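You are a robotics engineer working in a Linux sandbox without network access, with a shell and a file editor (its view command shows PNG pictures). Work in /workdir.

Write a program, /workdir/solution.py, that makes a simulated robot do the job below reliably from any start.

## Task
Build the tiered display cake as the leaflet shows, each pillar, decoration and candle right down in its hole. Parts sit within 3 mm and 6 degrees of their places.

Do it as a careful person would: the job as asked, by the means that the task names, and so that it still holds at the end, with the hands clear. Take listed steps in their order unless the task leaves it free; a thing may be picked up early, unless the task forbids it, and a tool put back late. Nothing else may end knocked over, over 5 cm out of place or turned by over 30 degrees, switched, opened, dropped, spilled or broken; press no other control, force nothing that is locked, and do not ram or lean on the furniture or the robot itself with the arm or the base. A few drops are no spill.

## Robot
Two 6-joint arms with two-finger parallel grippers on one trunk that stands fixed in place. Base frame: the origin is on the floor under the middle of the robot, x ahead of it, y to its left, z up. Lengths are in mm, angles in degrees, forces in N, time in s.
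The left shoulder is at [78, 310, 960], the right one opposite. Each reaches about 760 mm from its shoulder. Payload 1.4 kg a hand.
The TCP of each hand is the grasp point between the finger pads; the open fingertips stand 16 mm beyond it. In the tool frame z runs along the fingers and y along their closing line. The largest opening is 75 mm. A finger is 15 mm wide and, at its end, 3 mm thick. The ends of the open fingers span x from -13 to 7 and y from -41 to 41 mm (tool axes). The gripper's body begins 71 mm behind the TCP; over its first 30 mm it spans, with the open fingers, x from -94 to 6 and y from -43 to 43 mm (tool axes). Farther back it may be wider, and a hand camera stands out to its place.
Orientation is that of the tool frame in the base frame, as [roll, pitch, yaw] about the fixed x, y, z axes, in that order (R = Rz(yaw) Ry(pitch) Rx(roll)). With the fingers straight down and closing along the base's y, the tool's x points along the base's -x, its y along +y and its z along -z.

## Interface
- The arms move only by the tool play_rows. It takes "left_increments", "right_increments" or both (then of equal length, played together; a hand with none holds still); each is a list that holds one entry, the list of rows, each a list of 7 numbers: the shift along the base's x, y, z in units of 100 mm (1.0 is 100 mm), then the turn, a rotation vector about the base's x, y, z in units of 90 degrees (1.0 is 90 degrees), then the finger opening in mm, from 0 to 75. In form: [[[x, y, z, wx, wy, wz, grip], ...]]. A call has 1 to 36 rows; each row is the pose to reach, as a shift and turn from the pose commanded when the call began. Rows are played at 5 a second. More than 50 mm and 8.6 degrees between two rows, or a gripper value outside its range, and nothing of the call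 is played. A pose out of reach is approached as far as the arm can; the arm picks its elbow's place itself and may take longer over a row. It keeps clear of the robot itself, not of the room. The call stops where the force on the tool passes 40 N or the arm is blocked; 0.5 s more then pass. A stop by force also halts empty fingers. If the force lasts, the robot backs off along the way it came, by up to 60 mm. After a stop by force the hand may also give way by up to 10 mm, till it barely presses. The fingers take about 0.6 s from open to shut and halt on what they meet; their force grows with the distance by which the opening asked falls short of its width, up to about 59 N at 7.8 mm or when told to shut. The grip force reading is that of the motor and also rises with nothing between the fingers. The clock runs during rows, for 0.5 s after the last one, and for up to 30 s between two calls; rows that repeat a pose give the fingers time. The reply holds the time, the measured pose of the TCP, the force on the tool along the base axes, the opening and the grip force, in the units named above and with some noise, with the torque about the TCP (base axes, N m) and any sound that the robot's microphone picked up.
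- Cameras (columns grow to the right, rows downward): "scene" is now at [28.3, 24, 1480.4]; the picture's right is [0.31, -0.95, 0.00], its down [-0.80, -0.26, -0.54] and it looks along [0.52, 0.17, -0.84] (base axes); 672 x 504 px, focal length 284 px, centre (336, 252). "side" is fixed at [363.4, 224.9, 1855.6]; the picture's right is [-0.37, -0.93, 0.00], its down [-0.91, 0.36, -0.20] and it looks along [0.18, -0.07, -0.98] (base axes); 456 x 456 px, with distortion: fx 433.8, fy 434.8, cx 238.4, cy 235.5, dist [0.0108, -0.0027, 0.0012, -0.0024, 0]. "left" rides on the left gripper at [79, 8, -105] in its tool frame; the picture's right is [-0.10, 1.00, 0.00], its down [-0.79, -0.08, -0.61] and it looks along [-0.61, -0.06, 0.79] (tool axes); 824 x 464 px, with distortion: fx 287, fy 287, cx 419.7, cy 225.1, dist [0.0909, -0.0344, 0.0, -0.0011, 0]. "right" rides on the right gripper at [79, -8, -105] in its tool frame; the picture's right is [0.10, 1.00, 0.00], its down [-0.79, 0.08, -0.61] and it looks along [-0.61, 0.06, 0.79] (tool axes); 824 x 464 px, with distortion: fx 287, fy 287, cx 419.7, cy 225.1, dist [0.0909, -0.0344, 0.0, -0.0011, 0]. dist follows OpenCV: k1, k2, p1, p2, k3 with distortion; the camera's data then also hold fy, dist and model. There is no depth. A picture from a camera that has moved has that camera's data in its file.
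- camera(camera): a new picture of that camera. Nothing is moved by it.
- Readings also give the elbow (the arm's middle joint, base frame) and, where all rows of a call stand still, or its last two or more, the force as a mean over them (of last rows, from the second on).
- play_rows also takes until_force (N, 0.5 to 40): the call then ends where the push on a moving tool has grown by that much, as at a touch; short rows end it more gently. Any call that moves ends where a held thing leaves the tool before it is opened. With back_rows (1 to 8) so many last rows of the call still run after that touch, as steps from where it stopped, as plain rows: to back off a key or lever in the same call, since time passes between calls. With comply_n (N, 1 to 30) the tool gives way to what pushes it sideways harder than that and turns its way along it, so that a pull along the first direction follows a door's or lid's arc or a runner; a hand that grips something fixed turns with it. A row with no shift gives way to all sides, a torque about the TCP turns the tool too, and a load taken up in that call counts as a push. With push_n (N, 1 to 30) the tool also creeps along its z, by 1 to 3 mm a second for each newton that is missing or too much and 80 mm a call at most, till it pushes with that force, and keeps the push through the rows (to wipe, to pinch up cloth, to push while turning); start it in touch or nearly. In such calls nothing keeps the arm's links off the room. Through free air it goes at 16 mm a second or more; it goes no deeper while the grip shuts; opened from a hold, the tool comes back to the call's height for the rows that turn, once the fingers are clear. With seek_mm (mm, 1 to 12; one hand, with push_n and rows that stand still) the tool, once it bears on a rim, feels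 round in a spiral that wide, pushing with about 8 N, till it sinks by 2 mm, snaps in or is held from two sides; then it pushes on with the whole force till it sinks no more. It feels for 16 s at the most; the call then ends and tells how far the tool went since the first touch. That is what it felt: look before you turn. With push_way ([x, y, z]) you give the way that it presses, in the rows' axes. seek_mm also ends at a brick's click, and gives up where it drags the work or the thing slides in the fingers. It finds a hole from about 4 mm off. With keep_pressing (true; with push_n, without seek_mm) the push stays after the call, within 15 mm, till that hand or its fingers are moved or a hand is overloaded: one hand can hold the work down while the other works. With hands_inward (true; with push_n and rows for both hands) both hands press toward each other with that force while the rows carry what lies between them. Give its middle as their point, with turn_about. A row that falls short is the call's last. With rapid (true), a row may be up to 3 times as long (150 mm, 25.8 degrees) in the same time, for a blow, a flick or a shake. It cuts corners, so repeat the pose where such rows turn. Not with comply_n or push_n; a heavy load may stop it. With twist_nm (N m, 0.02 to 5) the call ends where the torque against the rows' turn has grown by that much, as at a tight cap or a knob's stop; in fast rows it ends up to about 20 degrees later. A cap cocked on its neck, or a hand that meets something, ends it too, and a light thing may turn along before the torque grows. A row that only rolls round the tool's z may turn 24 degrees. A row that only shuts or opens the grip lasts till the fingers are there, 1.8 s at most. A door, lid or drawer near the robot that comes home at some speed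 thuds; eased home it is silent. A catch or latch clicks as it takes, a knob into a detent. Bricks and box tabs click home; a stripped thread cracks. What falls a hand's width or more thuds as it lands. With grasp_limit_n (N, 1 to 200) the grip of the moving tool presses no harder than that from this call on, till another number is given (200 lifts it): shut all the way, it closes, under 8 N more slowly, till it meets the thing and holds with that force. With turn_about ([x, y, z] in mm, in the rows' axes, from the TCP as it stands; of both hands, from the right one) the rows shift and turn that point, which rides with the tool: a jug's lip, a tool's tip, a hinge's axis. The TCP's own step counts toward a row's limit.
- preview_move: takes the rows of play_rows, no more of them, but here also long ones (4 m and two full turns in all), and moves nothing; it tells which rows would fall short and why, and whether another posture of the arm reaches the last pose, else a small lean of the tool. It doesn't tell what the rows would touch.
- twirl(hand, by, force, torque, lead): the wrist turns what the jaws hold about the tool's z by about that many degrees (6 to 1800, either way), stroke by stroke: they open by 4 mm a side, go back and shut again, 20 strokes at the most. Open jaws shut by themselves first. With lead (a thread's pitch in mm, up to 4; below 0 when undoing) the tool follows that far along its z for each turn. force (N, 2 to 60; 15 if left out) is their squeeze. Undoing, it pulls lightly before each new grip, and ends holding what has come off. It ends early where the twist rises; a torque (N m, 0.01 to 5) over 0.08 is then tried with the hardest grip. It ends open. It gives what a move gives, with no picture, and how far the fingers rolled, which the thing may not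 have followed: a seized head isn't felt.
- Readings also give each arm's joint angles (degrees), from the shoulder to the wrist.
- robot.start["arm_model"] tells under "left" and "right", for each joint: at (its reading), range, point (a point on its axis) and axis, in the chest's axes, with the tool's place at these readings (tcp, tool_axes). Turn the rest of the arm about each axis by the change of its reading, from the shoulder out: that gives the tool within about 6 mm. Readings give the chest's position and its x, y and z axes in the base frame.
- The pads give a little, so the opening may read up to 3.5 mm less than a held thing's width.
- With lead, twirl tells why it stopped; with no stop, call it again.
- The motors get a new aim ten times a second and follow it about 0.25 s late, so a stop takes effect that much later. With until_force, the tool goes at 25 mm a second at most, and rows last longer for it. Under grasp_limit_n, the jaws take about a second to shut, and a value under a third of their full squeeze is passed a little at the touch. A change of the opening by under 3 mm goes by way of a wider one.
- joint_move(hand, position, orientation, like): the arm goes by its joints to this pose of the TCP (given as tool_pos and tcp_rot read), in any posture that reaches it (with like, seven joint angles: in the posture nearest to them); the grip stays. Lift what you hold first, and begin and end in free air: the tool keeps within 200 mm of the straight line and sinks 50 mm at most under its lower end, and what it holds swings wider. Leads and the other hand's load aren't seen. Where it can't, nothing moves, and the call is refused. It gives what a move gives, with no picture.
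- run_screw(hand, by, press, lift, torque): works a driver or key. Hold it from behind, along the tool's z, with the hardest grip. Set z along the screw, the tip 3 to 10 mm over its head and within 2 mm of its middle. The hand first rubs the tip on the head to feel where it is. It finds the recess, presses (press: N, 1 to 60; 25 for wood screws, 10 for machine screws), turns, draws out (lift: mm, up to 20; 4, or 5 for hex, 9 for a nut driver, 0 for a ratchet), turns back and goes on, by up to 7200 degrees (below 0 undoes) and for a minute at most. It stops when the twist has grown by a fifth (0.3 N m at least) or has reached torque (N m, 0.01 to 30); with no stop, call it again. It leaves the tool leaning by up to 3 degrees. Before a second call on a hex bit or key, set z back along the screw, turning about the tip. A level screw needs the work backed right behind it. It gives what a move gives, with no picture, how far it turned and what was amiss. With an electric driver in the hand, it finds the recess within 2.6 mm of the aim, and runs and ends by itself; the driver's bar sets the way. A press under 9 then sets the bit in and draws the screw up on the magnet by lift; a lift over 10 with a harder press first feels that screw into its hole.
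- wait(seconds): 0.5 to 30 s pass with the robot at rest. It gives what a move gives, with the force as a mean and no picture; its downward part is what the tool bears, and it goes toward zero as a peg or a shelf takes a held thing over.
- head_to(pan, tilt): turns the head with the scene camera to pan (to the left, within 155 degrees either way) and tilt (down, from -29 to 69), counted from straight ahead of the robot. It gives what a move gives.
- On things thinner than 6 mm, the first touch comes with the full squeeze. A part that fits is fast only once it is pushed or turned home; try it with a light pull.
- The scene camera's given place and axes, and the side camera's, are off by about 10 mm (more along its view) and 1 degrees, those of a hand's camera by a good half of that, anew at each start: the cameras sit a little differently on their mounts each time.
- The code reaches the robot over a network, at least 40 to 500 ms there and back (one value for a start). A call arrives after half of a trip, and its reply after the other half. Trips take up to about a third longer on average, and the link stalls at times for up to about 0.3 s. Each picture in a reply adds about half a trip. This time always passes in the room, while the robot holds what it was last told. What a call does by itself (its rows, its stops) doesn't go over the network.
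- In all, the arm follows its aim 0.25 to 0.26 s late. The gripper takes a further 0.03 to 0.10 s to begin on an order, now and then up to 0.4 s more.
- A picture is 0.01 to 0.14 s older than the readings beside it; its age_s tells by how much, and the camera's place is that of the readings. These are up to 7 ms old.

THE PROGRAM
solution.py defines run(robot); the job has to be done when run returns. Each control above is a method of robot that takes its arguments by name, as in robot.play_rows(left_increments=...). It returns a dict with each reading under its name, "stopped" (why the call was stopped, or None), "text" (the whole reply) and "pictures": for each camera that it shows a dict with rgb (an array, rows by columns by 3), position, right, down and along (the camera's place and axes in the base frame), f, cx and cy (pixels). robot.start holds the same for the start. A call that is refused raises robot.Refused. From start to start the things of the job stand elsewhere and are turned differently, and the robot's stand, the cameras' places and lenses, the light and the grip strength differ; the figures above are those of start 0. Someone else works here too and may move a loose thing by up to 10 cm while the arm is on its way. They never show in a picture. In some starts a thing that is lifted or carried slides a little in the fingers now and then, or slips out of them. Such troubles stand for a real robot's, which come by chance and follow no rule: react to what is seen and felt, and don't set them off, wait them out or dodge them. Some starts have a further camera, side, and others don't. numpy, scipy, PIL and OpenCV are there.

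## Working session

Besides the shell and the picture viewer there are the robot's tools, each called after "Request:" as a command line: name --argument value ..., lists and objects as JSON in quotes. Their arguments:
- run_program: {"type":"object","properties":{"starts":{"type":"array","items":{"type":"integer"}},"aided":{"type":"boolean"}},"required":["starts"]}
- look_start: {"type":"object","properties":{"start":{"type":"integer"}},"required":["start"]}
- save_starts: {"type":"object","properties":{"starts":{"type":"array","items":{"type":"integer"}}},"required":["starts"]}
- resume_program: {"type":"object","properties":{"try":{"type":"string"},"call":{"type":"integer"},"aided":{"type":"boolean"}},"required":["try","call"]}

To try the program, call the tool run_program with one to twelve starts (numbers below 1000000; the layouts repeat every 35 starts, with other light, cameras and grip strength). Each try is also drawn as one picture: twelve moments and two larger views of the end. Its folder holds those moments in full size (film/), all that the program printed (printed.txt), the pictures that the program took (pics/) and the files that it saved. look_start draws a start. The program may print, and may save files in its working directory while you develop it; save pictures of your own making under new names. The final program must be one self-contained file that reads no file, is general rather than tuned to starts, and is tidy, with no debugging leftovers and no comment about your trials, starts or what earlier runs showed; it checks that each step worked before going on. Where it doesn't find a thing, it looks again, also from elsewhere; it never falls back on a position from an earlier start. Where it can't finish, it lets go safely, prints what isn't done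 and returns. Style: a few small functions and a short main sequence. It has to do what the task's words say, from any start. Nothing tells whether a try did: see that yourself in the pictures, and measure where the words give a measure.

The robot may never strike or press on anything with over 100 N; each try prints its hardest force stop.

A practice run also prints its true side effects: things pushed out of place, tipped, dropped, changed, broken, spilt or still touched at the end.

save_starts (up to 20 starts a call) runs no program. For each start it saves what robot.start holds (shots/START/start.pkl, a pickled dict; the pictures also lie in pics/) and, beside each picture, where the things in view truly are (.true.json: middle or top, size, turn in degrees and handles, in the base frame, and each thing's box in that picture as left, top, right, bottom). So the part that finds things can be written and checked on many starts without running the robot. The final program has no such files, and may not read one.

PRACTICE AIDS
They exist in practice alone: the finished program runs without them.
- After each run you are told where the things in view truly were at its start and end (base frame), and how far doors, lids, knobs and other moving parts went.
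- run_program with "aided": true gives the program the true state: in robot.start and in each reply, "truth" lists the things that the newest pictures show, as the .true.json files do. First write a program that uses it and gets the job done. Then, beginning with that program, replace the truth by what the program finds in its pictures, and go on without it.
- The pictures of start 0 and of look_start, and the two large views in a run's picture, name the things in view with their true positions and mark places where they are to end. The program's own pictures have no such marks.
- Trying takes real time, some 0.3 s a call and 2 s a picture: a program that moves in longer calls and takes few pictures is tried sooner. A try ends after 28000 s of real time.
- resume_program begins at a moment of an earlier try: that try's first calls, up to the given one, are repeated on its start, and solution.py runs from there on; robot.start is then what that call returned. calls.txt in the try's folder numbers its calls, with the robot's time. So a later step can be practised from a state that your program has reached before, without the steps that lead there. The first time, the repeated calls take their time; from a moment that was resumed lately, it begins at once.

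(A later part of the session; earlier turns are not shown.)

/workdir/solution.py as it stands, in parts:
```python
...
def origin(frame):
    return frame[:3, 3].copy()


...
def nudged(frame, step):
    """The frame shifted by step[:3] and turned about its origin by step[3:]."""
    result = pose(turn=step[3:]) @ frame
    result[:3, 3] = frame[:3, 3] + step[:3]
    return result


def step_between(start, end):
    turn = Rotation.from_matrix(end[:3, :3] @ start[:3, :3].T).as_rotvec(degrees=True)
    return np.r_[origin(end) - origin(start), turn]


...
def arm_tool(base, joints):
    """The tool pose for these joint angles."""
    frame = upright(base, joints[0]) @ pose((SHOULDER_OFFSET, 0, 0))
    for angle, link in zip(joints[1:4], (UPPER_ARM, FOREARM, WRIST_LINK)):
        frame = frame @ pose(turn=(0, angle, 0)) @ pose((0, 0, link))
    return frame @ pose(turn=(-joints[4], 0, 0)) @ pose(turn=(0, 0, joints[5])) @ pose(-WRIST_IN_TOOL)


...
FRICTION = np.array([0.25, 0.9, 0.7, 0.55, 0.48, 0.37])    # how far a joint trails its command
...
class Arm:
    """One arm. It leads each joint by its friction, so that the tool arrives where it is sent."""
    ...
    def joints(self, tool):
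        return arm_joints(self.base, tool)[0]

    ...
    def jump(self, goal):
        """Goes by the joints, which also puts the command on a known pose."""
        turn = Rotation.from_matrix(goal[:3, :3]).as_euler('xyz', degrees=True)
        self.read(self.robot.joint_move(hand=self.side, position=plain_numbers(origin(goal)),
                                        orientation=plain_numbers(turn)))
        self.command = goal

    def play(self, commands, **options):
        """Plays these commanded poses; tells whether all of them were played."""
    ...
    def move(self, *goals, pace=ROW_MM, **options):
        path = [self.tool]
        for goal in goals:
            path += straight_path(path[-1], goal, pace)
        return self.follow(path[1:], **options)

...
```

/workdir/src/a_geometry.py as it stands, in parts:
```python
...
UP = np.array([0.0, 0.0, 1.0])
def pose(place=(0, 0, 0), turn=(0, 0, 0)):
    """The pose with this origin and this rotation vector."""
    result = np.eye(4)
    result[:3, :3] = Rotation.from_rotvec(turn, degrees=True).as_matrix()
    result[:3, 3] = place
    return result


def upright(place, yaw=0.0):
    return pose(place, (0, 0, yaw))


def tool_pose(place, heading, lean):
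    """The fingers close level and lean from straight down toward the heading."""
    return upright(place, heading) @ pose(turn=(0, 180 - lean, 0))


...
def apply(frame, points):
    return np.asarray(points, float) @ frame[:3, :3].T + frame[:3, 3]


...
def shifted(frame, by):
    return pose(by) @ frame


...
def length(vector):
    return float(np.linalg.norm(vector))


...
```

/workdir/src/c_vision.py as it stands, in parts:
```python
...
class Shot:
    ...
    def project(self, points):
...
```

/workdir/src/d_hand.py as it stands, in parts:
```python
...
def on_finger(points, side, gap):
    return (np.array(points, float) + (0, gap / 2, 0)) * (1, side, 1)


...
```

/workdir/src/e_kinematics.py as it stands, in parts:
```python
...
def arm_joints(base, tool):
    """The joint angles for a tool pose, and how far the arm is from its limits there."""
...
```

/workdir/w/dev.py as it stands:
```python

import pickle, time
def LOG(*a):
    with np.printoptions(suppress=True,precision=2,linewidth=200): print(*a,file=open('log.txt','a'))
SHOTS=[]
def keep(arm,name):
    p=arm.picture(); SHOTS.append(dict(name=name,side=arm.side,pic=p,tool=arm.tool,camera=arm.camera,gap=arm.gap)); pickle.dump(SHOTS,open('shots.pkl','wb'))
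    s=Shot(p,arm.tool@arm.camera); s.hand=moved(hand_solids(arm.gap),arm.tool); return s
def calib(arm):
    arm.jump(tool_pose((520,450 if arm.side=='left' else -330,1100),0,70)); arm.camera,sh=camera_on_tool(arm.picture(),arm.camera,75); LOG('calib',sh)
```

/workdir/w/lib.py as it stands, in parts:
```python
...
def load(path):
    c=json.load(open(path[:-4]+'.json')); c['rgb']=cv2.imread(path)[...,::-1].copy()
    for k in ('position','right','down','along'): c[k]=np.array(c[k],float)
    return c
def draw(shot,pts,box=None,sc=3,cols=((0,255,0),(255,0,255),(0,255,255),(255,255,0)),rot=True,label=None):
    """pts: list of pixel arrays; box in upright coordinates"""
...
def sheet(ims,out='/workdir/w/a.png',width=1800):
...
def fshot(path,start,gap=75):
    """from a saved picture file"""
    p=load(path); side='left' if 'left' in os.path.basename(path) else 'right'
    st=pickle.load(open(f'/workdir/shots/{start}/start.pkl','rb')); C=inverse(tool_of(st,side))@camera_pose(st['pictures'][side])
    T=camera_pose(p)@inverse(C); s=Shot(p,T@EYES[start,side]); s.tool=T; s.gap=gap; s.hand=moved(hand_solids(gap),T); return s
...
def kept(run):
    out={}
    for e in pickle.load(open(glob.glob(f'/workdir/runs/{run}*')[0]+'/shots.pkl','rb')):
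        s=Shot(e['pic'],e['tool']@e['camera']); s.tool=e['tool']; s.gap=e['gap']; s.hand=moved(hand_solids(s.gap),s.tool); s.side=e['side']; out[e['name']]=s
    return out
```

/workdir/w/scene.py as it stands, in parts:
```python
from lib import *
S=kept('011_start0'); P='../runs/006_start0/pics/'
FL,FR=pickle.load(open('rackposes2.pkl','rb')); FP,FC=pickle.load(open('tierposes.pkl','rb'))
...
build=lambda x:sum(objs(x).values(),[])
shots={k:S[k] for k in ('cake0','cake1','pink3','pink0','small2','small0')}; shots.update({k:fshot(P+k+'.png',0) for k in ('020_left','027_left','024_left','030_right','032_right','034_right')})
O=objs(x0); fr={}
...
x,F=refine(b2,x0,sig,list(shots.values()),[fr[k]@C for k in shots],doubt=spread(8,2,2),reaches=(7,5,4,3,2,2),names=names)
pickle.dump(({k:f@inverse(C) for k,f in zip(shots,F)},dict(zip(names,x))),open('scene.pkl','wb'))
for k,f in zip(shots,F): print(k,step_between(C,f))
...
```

```bash
cd /workdir/w; cat > study.py <<'E'
from lib import *
def surf(corners,d=3.5):
    H=ConvexHull(corners); out=[]
    for s in H.simplices:
        a,b,c=H.points[s]; n=int(max(length(a-b),length(a-c),length(b-c))/d)+1
        for i in range(n+1):
            for j in range(n+1-i): out.append(a+(b-a)*i/n+(c-a)*j/n)
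    out=np.array(out); _,k=np.unique(np.round(out/d*1.2),axis=0,return_index=True); return np.vstack([out[k],corners])
FS=[[(6.3,0,16),(6.3,2.6,16),(-4.7,0,16),(-4.7,2.6,16),(6.4,0,-11.3),(6.4,7.5,-11.3),(-26,0,-11.3),(-26,7.5,-11.3)],
    [(6.4,0,-11.3),(6.4,7.5,-11.3),(-26,0,-11.3),(-26,7.5,-11.3),(6.5,0,-53),(6.5,25,-53),(-57,0,-53),(-57,25,-53)],
    [(x,y,z) for x,z in((6.5,-53),(-57,-53),(6.5,-71),(-94,-71)) for y in (0,25)]]
FP=np.vstack([surf(np.array(FS[0],float),2.5),surf(np.array(FS[1],float),4),surf(np.array(FS[2],float),7)])
box=lambda x,y,z:np.array([(a,b,c) for a in x for b in y for c in z],float)
BODY=np.vstack([surf(box((-94,6.5),(-43,43),(-63,-101)),9),surf(box((-77,-11),(-33,33),(-101,-190)),12),surf(box((66,96),(-6,22),(-125,-93)),5),surf(box((-10,79),(2,14),(-135,-112)),7)])
def hand(gap): return np.vstack([on_finger(FP,1,gap),on_finger(FP,-1,gap),BODY])
def clear(P,cyl):
    c=np.array(cyl,float); dr=np.hypot(P[...,0,None]-c[:,0],P[...,1,None]-c[:,1])-c[:,2]; dz=np.maximum(c[:,3]-P[...,2,None],P[...,2,None]-c[:,4])
    return (np.hypot(np.maximum(dr,0),np.maximum(dz,0))+np.minimum(np.maximum(dr,dz),0)).min((-1,-2))
pill=[q for a in(-33,33) for b in(-33,33) for q in((a,b,8.4,0,50),(a,b,11.5,51,60))]
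LOW=[(0,0,97,-70,0),(0,0,11,0,30),(0,0,17,0,5),(0,0,4,30,42)]+pill
UPP=[(0,0,97,-70,0),(0,0,58,60,121),(0,0,28,121,166)]
B=np.array([60,300,960.])
cases={'rose':(76,LOW,32+4,12,[0,8,15]),'holder':(43,UPP,18+4,121+11,[0,9]),'candle':(43,UPP,8+6,121+55,[0])}
g=np.array([0,0,10.])
for name,(rad,obs,gap,hg,lifts) in cases.items():
  HP=hand(gap)-g
  for pos,b in (('far',0),('left',90),('right',-90),('near',180),('far-l',45),('far-r',-45)):
    if name=='candle' and pos not in('far',): continue
    p=upright((0,0,0),b)[:3,0]*rad
    o=obs if abs(b)!=45 else [(*(upright((0,0,0),45)[:2,:2]@c[:2]),*c[2:]) for c in obs]
    for lift in lifts:
      hs=np.arange(-120,121,10); ls=np.arange(0,71,5); T=[tool_pose(p+UP*(hg+lift),h,l) for h in hs for l in ls]
      cl=np.array([clear(apply(t,HP),o) for t in T]); line=''
      for cx in (480,520,560,600,650):
        ok=np.array([arm_joints(B,shifted(t@pose(-g),(cx,185,822)))[1]>10 and arm_joints(B,shifted(t@pose(-g),(cx,185,842)))[1]>5 for t in T])
        k=np.where(ok,np.minimum(cl,30)-1e-3*np.tile(ls,len(hs)),-99).argmax(); line+=' | %d: %5.1f h%4d l%2d'%(cx,cl[k] if ok[k] else -99,hs[k//len(ls)],ls[k%len(ls)])
      print('%-6s %-5s lift%2d'%(name,pos,lift),line,flush=True)
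E
time python3 study.py
```

```text
rose   far   lift 0  | 480:   5.0 h -20 l10 | 520:   4.2 h   0 l20 | 560:   3.7 h -40 l30 | 600:   3.4 h -40 l40 | 650:  -4.4 h -20 l50
rose   far   lift 8  | 480:  12.6 h   0 l15 | 520:  10.7 h -60 l25 | 560:   7.6 h -40 l35 | 600:   4.9 h -40 l45 | 650:  -0.8 h -40 l55
rose   far   lift15  | 480:  15.6 h   0 l15 | 520:  13.2 h -60 l25 | 560:   9.9 h -40 l40 | 600:   7.2 h -40 l45 | 650:   3.5 h -40 l55
rose   left  lift 0  | 480:   6.0 h  70 l 0 | 520:   6.0 h  70 l 0 | 560:   6.0 h  80 l 0 | 600:   4.2 h  20 l20 | 650:   4.0 h -70 l70
rose   left  lift 8  | 480:  14.0 h  70 l 0 | 520:  14.0 h  70 l 0 | 560:  14.0 h  80 l 0 | 600:  12.0 h -70 l70 | 650:  12.0 h -70 l70
rose   left  lift15  | 480:  21.0 h  90 l 0 | 520:  21.0 h  90 l 0 | 560:  21.0 h  90 l 0 | 600:  19.0 h -70 l70 | 650:  19.0 h -70 l70
rose   right lift 0  | 480:   6.0 h -80 l 0 | 520:   6.0 h-120 l 0 | 560:   4.2 h -20 l20 | 600:   4.0 h  20 l70 | 650:   4.0 h  20 l70
rose   right lift 8  | 480:  14.0 h-110 l 0 | 520:  14.0 h-110 l 0 | 560:  12.0 h  30 l70 | 600:  12.0 h  30 l70 | 650:  12.0 h  30 l70
rose   right lift15  | 480:  21.0 h -90 l 0 | 520:  19.0 h  40 l70 | 560:  19.0 h  40 l70 | 600:  19.0 h  40 l70 | 650:  19.0 h  40 l70
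rose   near  lift 0  | 480:   5.5 h-120 l 5 | 520:   5.5 h-120 l 5 | 560:   5.5 h-120 l 5 | 600:   5.5 h-120 l 5 | 650:   4.6 h -50 l15
rose   near  lift 8  | 480:  12.0 h -20 l70 | 520:  12.0 h -20 l70 | 560:  12.0 h -20 l70 | 600:  12.0 h -20 l70 | 650:  12.0 h -20 l70
rose   near  lift15  | 480:  19.0 h -20 l70 | 520:  19.0 h -20 l70 | 560:  19.0 h -20 l70 | 600:  19.0 h -20 l70 | 650:  19.0 h -20 l70
rose   far-l lift 0  | 480:   6.0 h  70 l 0 | 520:   5.5 h 100 l 0 | 560:   4.0 h -70 l70 | 600:   4.0 h -70 l70 | 650:   4.0 h -60 l70
rose   far-l lift 8  | 480:  14.0 h  50 l 0 | 520:  12.0 h -80 l70 | 560:  12.0 h -70 l70 | 600:  12.0 h -70 l70 | 650:   6.8 h -60 l70
rose   far-l lift15  | 480:  21.0 h  50 l 0 | 520:  18.0 h -80 l70 | 560:  13.5 h -70 l70 | 600:  13.5 h -70 l70 | 650:   7.7 h -60 l70
rose   far-r lift 0  | 480:   5.5 h-100 l 5 | 520:   4.2 h  20 l20 | 560:   3.7 h   0 l30 | 600:   3.5 h   0 l35 | 650:  -2.9 h -10 l50
rose   far-r lift 8  | 480:  13.0 h -50 l10 | 520:  10.3 h  10 l25 | 560:   8.8 h   0 l30 | 600:   5.2 h -10 l35 | 650:   1.9 h -10 l50
rose   far-r lift15  | 480:  16.5 h -50 l10 | 520:  12.8 h  20 l25 | 560:  11.9 h  10 l30 | 600:   7.6 h   0 l40 | 650:   4.7 h -10 l50
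holder far   lift 0  | 480:   1.5 h   0 l15 | 520:  -3.5 h   0 l25 | 560:  -7.8 h   0 l35 | 600:  -7.9 h -70 l70 | 650: -12.9 h -60 l70
holder far   lift 9  | 480:   1.5 h   0 l20 | 520:  -0.3 h   0 l25 | 560:  -3.9 h   0 l35 | 600:  -6.0 h   0 l40 | 650: -10.5 h -10 l50
holder left  lift 0  | 480:   5.0 h 100 l 0 | 520:   3.0 h -80 l70 | 560:   3.0 h -80 l70 | 600:   3.0 h -70 l70 | 650:   3.0 h -60 l70
holder left  lift 9  | 480:   7.3 h -80 l70 | 520:   7.3 h -80 l70 | 560:   7.3 h -80 l70 | 600:   5.2 h -70 l70 | 650:   3.0 h -60 l70
holder right lift 0  | 480:   1.3 h  50 l70 | 520:   1.3 h  50 l70 | 560:   1.3 h  50 l70 | 600:   1.3 h  50 l70 | 650:   0.1 h  40 l70
holder right lift 9  | 480:   1.3 h  50 l70 | 520:   1.3 h  50 l70 | 560:   1.3 h  50 l70 | 600:   0.1 h  40 l70 | 650:   0.1 h  40 l70
holder near  lift 0  | 480:   3.0 h -20 l70 | 520:   3.0 h -20 l70 | 560:   3.0 h -20 l70 | 600:   3.0 h -20 l70 | 650:   3.0 h -20 l70
holder near  lift 9  | 480:   9.4 h   0 l70 | 520:   9.4 h   0 l70 | 560:   9.4 h   0 l70 | 600:   9.4 h   0 l70 | 650:   9.4 h   0 l70
holder far-l lift 0  | 480:   0.2 h  40 l15 | 520:  -0.0 h -60 l70 | 560:  -0.0 h -60 l70 | 600:  -0.0 h -60 l70 | 650:  -0.0 h -60 l70
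holder far-l lift 9  | 480:   0.4 h  50 l20 | 520:  -0.0 h -60 l70 | 560:  -0.0 h -60 l70 | 600:  -0.0 h -60 l70 | 650:  -0.0 h -60 l70
holder far-r lift 0  | 480:   0.2 h -50 l15 | 520:  -0.7 h  50 l70 | 560:  -0.7 h  50 l70 | 600:  -2.5 h  40 l70 | 650:  -5.7 h  30 l70
holder far-r lift 9  | 480:   0.4 h -50 l20 | 520:  -0.7 h  50 l70 | 560:  -0.7 h  50 l70 | 600:  -2.1 h  40 l70 | 650:  -4.7 h  30 l70
candle far   lift 0  | 480:  12.6 h   0 l30 | 520:  12.6 h   0 l30 | 560:  12.4 h   0 l40 | 600:  12.1 h   0 l45 | 650:  11.0 h   0 l55
real	1m48.051s
user	1m5.697s
sys	0m12.214s
```

```bash
cd /workdir/w; cat > t.py <<'E'
from lib import *
S=kept('011_start0'); P='../runs/006_start0/pics/'; F,p=pickle.load(open('scene.pkl','rb'))
RR=upright((p['rx'],p['ry'],740),p['ryaw']); LR=upright((p['lx'],p['ly'],740),p['lyaw'])
def plane(shot,G,z0,z1,rr,sc=9,gain=1.4):
    zs=np.arange(z1,z0,-1/sc); rs=np.arange(-rr,rr,1/sc); pts=zs[:,None,None]*UP+rs[None,:,None]*np.array([0,-1,0])
    pix=shot.project(apply(G,pts.reshape(-1,3))).reshape(len(zs),len(rs),2).astype(np.float32)
    im=np.clip(cv2.remap(shot.rgb,pix,None,cv2.INTER_CUBIC)*gain,0,255).astype(np.uint8)[...,::-1].copy(); o=im.copy()
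    for z in range(z0,z1,5): cv2.line(o,(0,(z1-z)*sc),(im.shape[1],(z1-z)*sc),(255,255,0),1); cv2.putText(im,str(z),(0,(z1-z)*sc),0,.4,(0,255,255),1)
    for r in range(-rr,rr,5): cv2.line(o,((r+rr)*sc,0),((r+rr)*sc,im.shape[0]),(255,255,0) if r else (0,0,255),1)
    return cv2.addWeighted(im,.7,o,.3,0)
ims=[plane(s,F[k]@RR@pose((-3,100,26)),-10,60,30) for k,s in (('034_right',fshot(P+'034_right.png',0)),('small2',S['small2']),('cake1',S['cake1']))]
s=fshot(P+'024_left.png',0)
for f in ('042','051','060','069'):
    f=sorted(glob.glob('../runs/008_start0/pics/*_left.png'),key=lambda q:abs(int(os.path.basename(q)[:3])-int(f)))[0]
    im=cv2.imread(f)[::-1,::-1]; ims.append(cv2.resize(im[190:350,340:490],None,fx=3,fy=3,interpolation=cv2.INTER_CUBIC))
sheet(ims,width=1900)
E
python3 t.py
```

```text
(no output)
```

View /workdir/w/a.png

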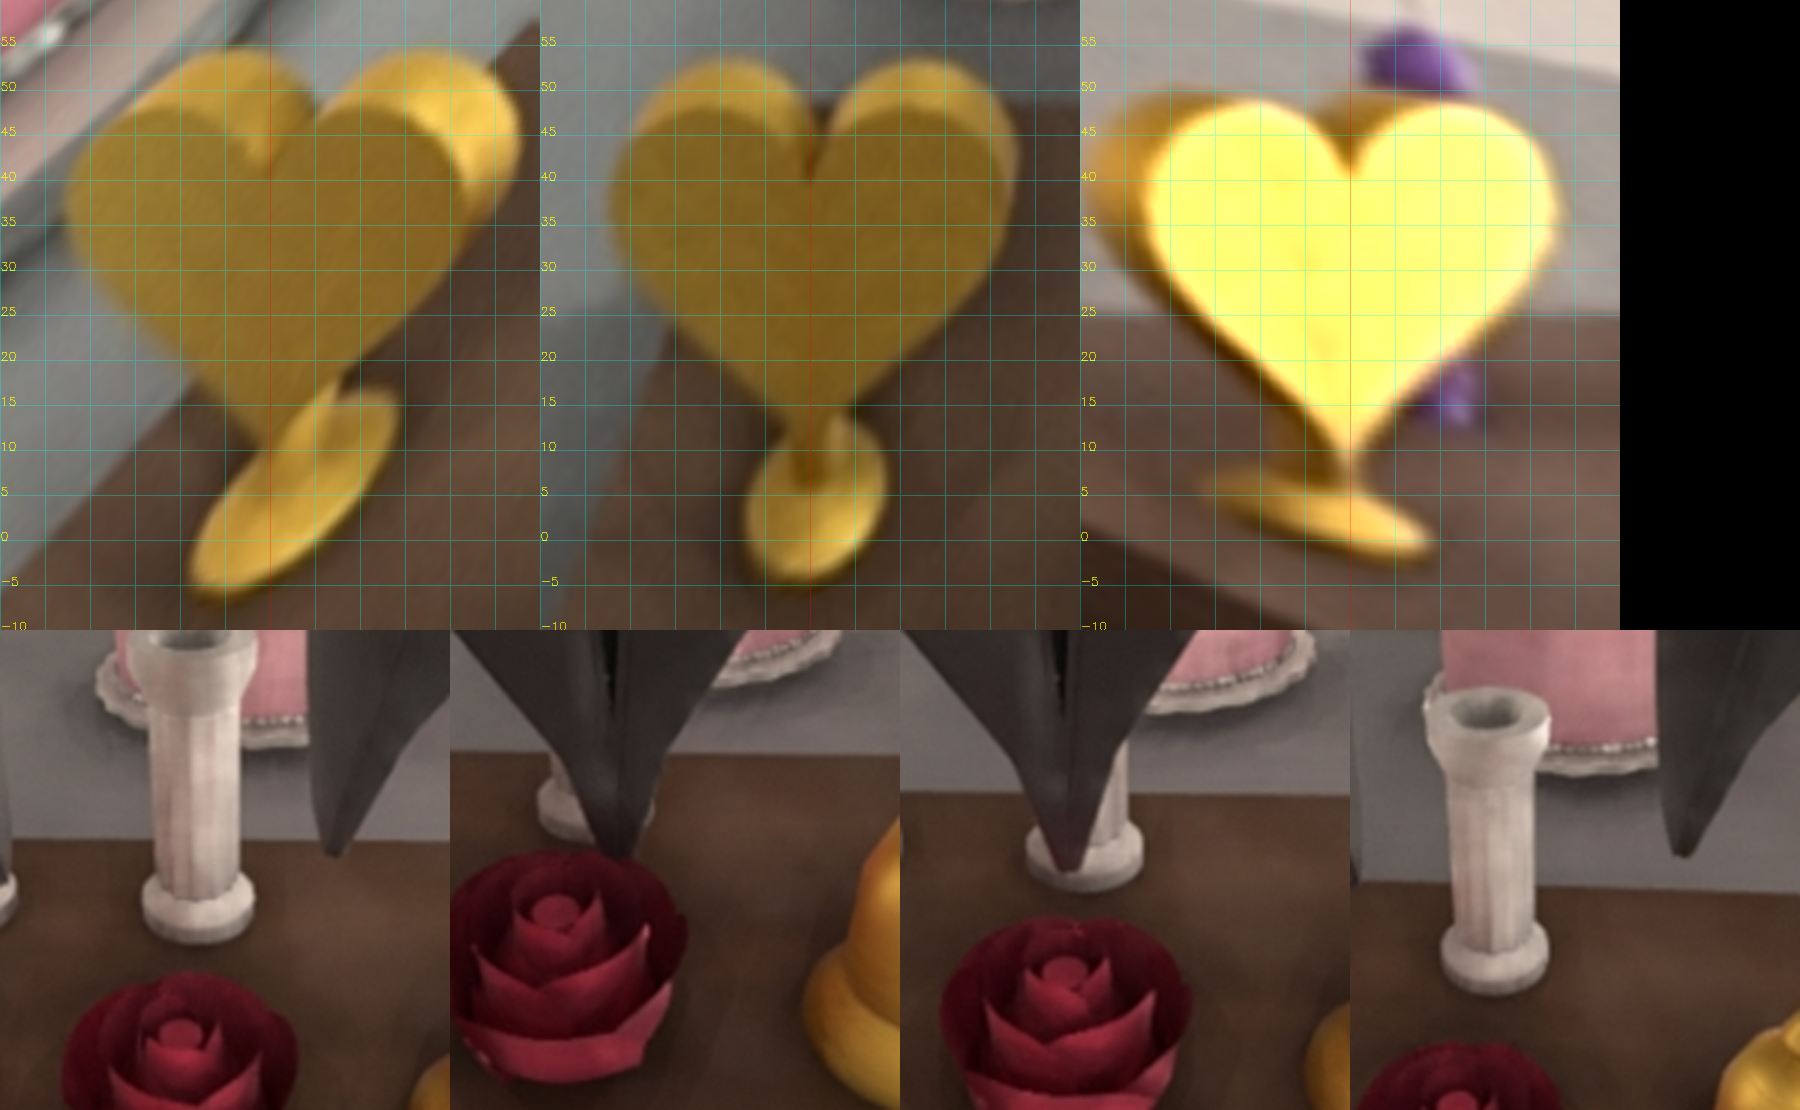

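```bash
cd /workdir; cat src/[a-f]_*.py w/dev.py > solution.py; cat >> solution.py <<'E'
def run(robot):
    L,R=Arm(robot,'left'),Arm(robot,'right'); calib(L); calib(R)
    rng=np.random.default_rng(1); D=[]
    def cmd(q): return arm_tool(L.base,q)
    def dither(q,a0,a1,n,q1=None):
        q1=q if q1 is None else q1
        seq=[q+(q1-q)*min(1,(k+1)/(n*.7))+FRICTION*S*a*(-1)**k for k,a in enumerate(np.linspace(a0,a1,n))]+[q1,q1]
        L.play([cmd(s) for s in seq])
    S=np.array([1,1,-1,1,1,1])
    for p,h,l in (((560,200,900),-15,35),((640,150,1000),-20,50)):
        G=tool_pose(p,h,l); L.move(G)
        for name,(a0,a1,n) in dict(a=(2.2,.3,16),b=(1.6,.5,16),c=(1.8,.4,30),d=(1.2,.5,12)).items():
            for k in range(7):
                g=nudged(G,np.r_[rng.normal(size=3)*4,0,0,0]); q=L.joints(g); dither(q,a0,a1,n); D.append((p,name,step_between(g,L.tool),L.joints(L.tool)-q))
        for k in range(5):
            g=nudged(G,np.r_[rng.normal(size=3)*4,0,0,0]); q=L.joints(g); dither(q,1.8,.4,20); T=L.tool; q0=L.joints(T)
            L.play([cmd(q+np.array([0,1,0,0,0,0])*v) for v in (.5,.9,1.2,1.5,1.8,2.1,2.1)]); D.append((p,'j2',step_between(T,L.tool),L.joints(L.tool)-q0))
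        for f in (1.0,1.4):
          for k in range(5):
            g=nudged(G,np.r_[rng.normal(size=3)*4,0,0,0]); q=L.joints(g); dither(q,1.8,.4,20); T=L.tool; q0=L.joints(T); q1=L.joints(shifted(g,(0,0,-12)))
            L.play([cmd(q+(q1-q)*(k+1)/10+FRICTION*S*f*(-1)**k*(k<9)) for k in range(10)]); D.append((p,f'desc{f}',step_between(T,L.tool),L.joints(L.tool)-q0))
    pickle.dump(D,open('D.pkl','wb'))
    # turn the cake
    R.move(tool_pose((400,-100,950),20,30)); R.move(tool_pose((400,-30,880),50,45))
    C=np.array([552.,175,0])
    def rim(b,z,l=42): return tool_pose(C+upright((0,0,0),b)[:3,0]*-110.5+(0,0,z),b,l)
    for push in (10,20):
        L.move(rim(-30,900)); L.move(rim(-30,800)); keep(L,f'a{push}'); keep(R,f'ra{push}'); L.move(rim(-30,778),pace=8)
        L.play([L.command]*6,push_n=push,push_way=[0,0,-1]); LOG(L.reply['text']); keep(L,f'b{push}')
        z=origin(L.command)[2]; c0=L.command
        turn=lambda a: pose(C)@upright((0,0,0),a)@pose(-C)@c0
        L.play([turn(a) for a in np.arange(2,51,2)],push_n=push,push_way=[0,0,-1]); LOG(L.reply['text']); keep(L,f'c{push}'); keep(R,f'rc{push}')
        L.play([shifted(L.command,(0,0,20*k)) for k in range(1,6)]); L.jump(L.tool)
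E
```

```text
(no output)
```

Request:
run_program --starts '[0]'

```text
start 0: the program ran to its end; ended at 574 s after 148 calls; force stops 1, the hardest at 40 N; side effects: none; picture: runs/014_start0/film.png
truly, at the start (base frame, mm): large cake tier middle [548.0, 180.0, 781.0], turned -94.0 degrees; cake pillar middle [504.0, 609.0, 796.0], turned -92.0 degrees; sugar rose middle [448.0, 611.0, 781.0], turned -92.0 degrees; candle holder middle [478.0, -231.0, 765.0], turned -91.0 degrees; cake candle middle [534.0, -232.0, 780.0], turned -91.0 degrees; cake pillar middle [503.0, 559.0, 796.0], turned -92.0 degrees; sugar rose middle [447.0, 561.0, 781.0], turned -92.0 degrees; candle holder middle [479.0, -181.0, 765.0], turned -91.0 degrees; cake candle middle [535.0, -182.0, 780.0], turned -91.0 degrees; cake pillar middle [501.0, 509.0, 796.0], turned -92.0 degrees; sugar rose middle [445.0, 511.0, 781.0], turned -92.0 degrees; candle holder middle [480.0, -131.0, 765.0], turned -91.0 degrees; cake candle middle [536.0, -132.0, 780.0], turned -91.0 degrees; cake pillar middle [500.0, 459.0, 796.0], turned -92.0 degrees; sugar rose middle [444.0, 461.0, 781.0], turned -92.0 degrees; candle holder middle [481.0, -81.0, 765.0], turned -91.0 degrees
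truly, at the end (base frame, mm): large cake tier middle [621.0, 160.0, 781.0], turned -76.0 degrees; cake pillar middle [504.0, 609.0, 796.0], turned -92.0 degrees; sugar rose middle [448.0, 611.0, 781.0], turned -92.0 degrees; candle holder middle [478.0, -231.0, 765.0], turned -91.0 degrees; cake candle middle [534.0, -232.0, 780.0], turned -91.0 degrees; cake pillar middle [503.0, 559.0, 796.0], turned -92.0 degrees; sugar rose middle [447.0, 561.0, 781.0], turned -92.0 degrees; candle holder middle [479.0, -181.0, 765.0], turned -91.0 degrees; cake candle middle [535.0, -182.0, 780.0], turned -91.0 degrees; cake pillar middle [501.0, 509.0, 796.0], turned -92.0 degrees; sugar rose middle [445.0, 511.0, 781.0], turned -92.0 degrees; candle holder middle [480.0, -131.0, 765.0], turned -91.0 degrees; cake candle middle [536.0, -132.0, 780.0], turned -91.0 degrees; cake pillar middle [500.0, 459.0, 796.0], turned -92.0 degrees; sugar rose middle [444.0, 461.0, 781.0], turned -92.0 degrees; candle holder middle [481.0, -81.0, 765.0], turned -91.0 degrees
```

```bash
cd /workdir/w; cut -c1-700 ../runs/014_start0/log.txt; cat > t.py <<'E'
from lib import *
D=pickle.load(open('../runs/014_start0/D.pkl','rb'))
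for key in dict.fromkeys((d[0],d[1]) for d in D):
    a=np.array([np.r_[d[2][:3],d[3]] for d in D if (d[0],d[1])==key]); print(key,'mean',a.mean(0),'sd',a.std(0))
S=kept('014_start0'); z=[np.zeros((1,2))]
sheet([draw(S[k],z,[100,60,724,464],.75,label=k) for k in ('b10','c10','ra10','rc10','b20','c20','ra20','rc20')],width=1900)
E
python3 t.py
```

```text
calib 0.9897260273972602
calib 0.9417808219178082
time_s: 544.4
left_tool_pos: [459.3, 227.1, 772.7]
left_tcp_rot: [179.4, 43.0, 149.5]
left_contact_force: [-6.6, 1.4, 12.8]
left_mean force: [-4.61, 1.45, 10.47]
left_wrist_torque: [0.36, 0.02, 0.12]
left_finger_gap: 74.8
left_finger_force: 0.0
left_joint angles: [5.8, 28.3, 0.0, 132.6, -21.3, 74.0, -18.6]
left_elbow: [204.0, 283.1, 1192.5]
right_tool_pos: [395.5, -29.9, 877.9]
right_tcp_rot: [179.4, 44.7, -130.7]
right_contact_force: [0.9, -0.5, 2.7]
right_mean force: [0.0, -0.28, 2.04]
right_wrist_torque: [-0.05, 0.07, -0.08]
right_finger_gap: 75.2
right_finger_force: 0.0
right_joint angles: [36.0, 13.9, 0.0, 122.4, -0.2, 80.0, -9.6]
right_elbow: [126.3, -251.8, 1217.4]
left joints allow a turn about the tool's z of: [100.0, -140.0]
chest position: [-0.1, -0.1, 960.0]
chest axes: [[1.0, 0.0, 0.0003], [0.0, 1.0, 0.0001], [-0.0003, -0.0001, 1.0]]
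head pan, tilt: [17.9, 57.1]
time_s: 550.9
left_tool_pos: [471.0, 131.1, 770.6]
left_tcp_rot: [-177.4, 47.7, -158.3]
left_contact_force: [-4.4, 2.9, 10.8]
left_wrist_torque: [0.41, 0.06, -0.02]
left_finger_gap: 74.9
left_finger_force: 0.0
left_joint angles: [31.4, 36.4, 0.0, 118.9, -10.9, 124.3, 40.6]
left_elbow: [212.1, 207.7, 1172.5]
right_tool_pos: [395.1, -29.8, 877.6]
right_tcp_rot: [179.4, 44.7, -130.7]
right_contact_force: [0.5, -0.3, 1.7]
right_wrist_torque: [-0.05, 0.09, -0.09]
right_finger_gap: 75.2
right_finger_force: 0.0
right_joint angles: [36.0, 13.9, 0.0, 122.5, -0.2, 80.0, -9.6]
right_elbow: [126.3, -251.8, 1217.4]
left joints allow a turn about the tool's z of: [80.0, -70.0]
chest position: [-0.0, -0.0, 960.0]
chest axes: [[1.0, 0.0, 0.0002], [0.0, 1.0, 0.0001], [-0.0002, -0.0001, 1.0]]
head pan, tilt: [17.9, 57.1]
time_s: 565.8
left_tool_pos: [476.6, 227.8, 765.8]
left_tcp_rot: [178.0, 45.9, 148.1]
left_contact_force: [-6.7, 0.9, 12.4]
left_mean force: [-5.67, 0.72, 8.48]
left_wrist_torque: [-0.05, 0.0, -0.04]
left_finger_gap: 74.9
left_finger_force: 0.1
left_joint angles: [5.1, 32.0, 0.0, 131.1, -26.5, 73.1, -19.1]
left_elbow: [219.1, 285.3, 1183.1]
right_tool_pos: [394.9, -29.5, 876.7]
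right_tcp_rot: [179.5, 44.8, -130.3]
right_contact_force: [0.4, -0.4, 0.9]
right_mean force: [0.3, 0.0, 1.75]
right_wrist_torque: [-0.09, 0.06, -0.05]
right_finger_gap: 75.2
right_finger_force: 0.1
right_joint angles: [36.0, 14.0, 0.0, 122.7, -0.5, 79.9, -9.8]
right_elbow: [129.4, -250.5, 1219.0]
left joints allow a turn about the tool's z of: [100.0, -140.0]
chest position: [-0.0, -0.0, 960.0]
chest axes: [[1.0, 0.0, 0.0003], [0.0, 1.0, 0.0], [-0.0003, 0.0, 1.0]]
head pan, tilt: [17.9, 57.1]
time_s: 569.4
left_tool_pos: [492.8, 199.4, 761.6]
left_tcp_rot: [178.0, 53.0, 165.8]
left_contact_force: [0.1, 0.3, 1.6]
left_wrist_torque: [0.04, -0.09, -0.05]
left_finger_gap: 74.9
left_finger_force: 0.0
left_joint angles: [13.8, 36.6, 0.0, 133.5, -43.1, 91.7, -0.2]
left_elbow: [230.4, 259.0, 1172.1]
right_tool_pos: [394.9, -30.1, 876.6]
right_tcp_rot: [179.5, 44.7, -130.4]
right_contact_force: [0.2, -0.1, -0.4]
right_wrist_torque: [0.02, -0.01, -0.03]
right_finger_gap: 75.2
right_finger_force: 0.1
right_joint angles: [36.0, 14.0, 0.0, 122.7, -0.5, 80.0, -9.8]
right_elbow: [129.4, -250.5, 1219.0]
left joints allow a turn about the tool's z of: [120.0, -120.0]
chest position: [0.2, -0.0, 960.0]
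chest axes: [[1.0, 0.0, 0.0], [0.0, 1.0, 0.0], [0.0, 0.0, 1.0]]
head pan, tilt: [17.9, 57.1]
stops so far: 1, the hardest at 40 N
stopped in row 11 (left hand): the force on the tool passed its limit at 40 N (the readings are from after the stop); the commanded pose is now the measured one
((560, 200, 900), 'a') mean [ 0.34  0.1  -1.86  0.    0.31 -0.14  0.01  0.04  0.03] sd [0.5  0.53 0.33 0.07 0.1  0.19 0.22 0.08 0.12]
((560, 200, 900), 'b') mean [-0.66  0.4  -2.87  0.03  0.28  0.07  0.02  0.01 -0.01] sd [0.71 0.36 1.43 0.05 0.13 0.2  0.18 0.05 0.07]
((560, 200, 900), 'c') mean [-0.68  0.01 -0.88 -0.01  0.07  0.01  0.14 -0.03  0.  ] sd [0.51 0.57 0.57 0.07 0.07 0.13 0.21 0.07 0.08]
((560, 200, 900), 'd') mean [-0.2  -0.09 -1.46  0.    0.23 -0.12  0.13 -0.03 -0.07] sd [0.54 0.65 2.71 0.07 0.33 0.2  0.19 0.06 0.09]
((560, 200, 900), 'j2') mean [-1.58  0.5  -9.9   0.02  1.16 -0.03  0.09  0.   -0.01] sd [0.78 0.44 0.85 0.04 0.14 0.25 0.26 0.05 0.06]
((560, 200, 900), 'desc1.0') mean [ 1.34 -0.5  -6.64 -0.1   0.2   1.49 -2.33  0.22 -0.06] sd [1.87 0.79 2.29 0.13 0.11 0.59 0.45 0.09 0.08]
((560, 200, 900), 'desc1.4') mean [ 2.06 -1.08 -6.96 -0.14  0.53  1.01 -2.04  0.18  0.01] sd [0.77 0.83 1.13 0.09 0.14 0.28 0.33 0.07 0.07]
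((640, 150, 1000), 'a') mean [ 0.5   0.06 -1.2   0.01  0.3  -0.34  0.21  0.03  0.  ] sd [0.46 0.34 1.5  0.03 0.15 0.27 0.13 0.08 0.05]
((640, 150, 1000), 'b') mean [ 0.22 -0.02 -3.26 -0.01  0.38 -0.12  0.12  0.04 -0.03] sd [0.83 0.58 3.27 0.06 0.25 0.39 0.16 0.06 0.1 ]
((640, 150, 1000), 'c') mean [ 0.02  0.04 -0.21 -0.    0.21 -0.43  0.4   0.03 -0.06] sd [0.45 0.38 1.86 0.05 0.16 0.35 0.26 0.1  0.1 ]
((640, 150, 1000), 'd') mean [ 0.04  0.24 -3.59  0.04  0.43 -0.2   0.25 -0.05 -0.  ] sd [0.67 0.52 2.92 0.05 0.29 0.38 0.21 0.07 0.05]
((640, 150, 1000), 'j2') mean [  0.2    0.16 -12.1    0.03   1.01   0.34  -0.18  -0.03  -0.02] sd [0.82 0.34 5.04 0.04 0.38 0.43 0.2  0.05 0.02]
((640, 150, 1000), 'desc1.0') mean [  0.54   0.16 -13.18   0.01  -0.02   2.93  -2.76   0.07   0.02] sd [0.51 0.73 2.1  0.11 0.09 0.36 0.24 0.16 0.04]
((640, 150, 1000), 'desc1.4') mean [ 0.6  -0.24 -9.2  -0.04 -0.15  2.41 -2.37  0.12  0.01] sd [0.89 1.22 1.75 0.11 0.33 0.83 0.48 0.05 0.13]
```

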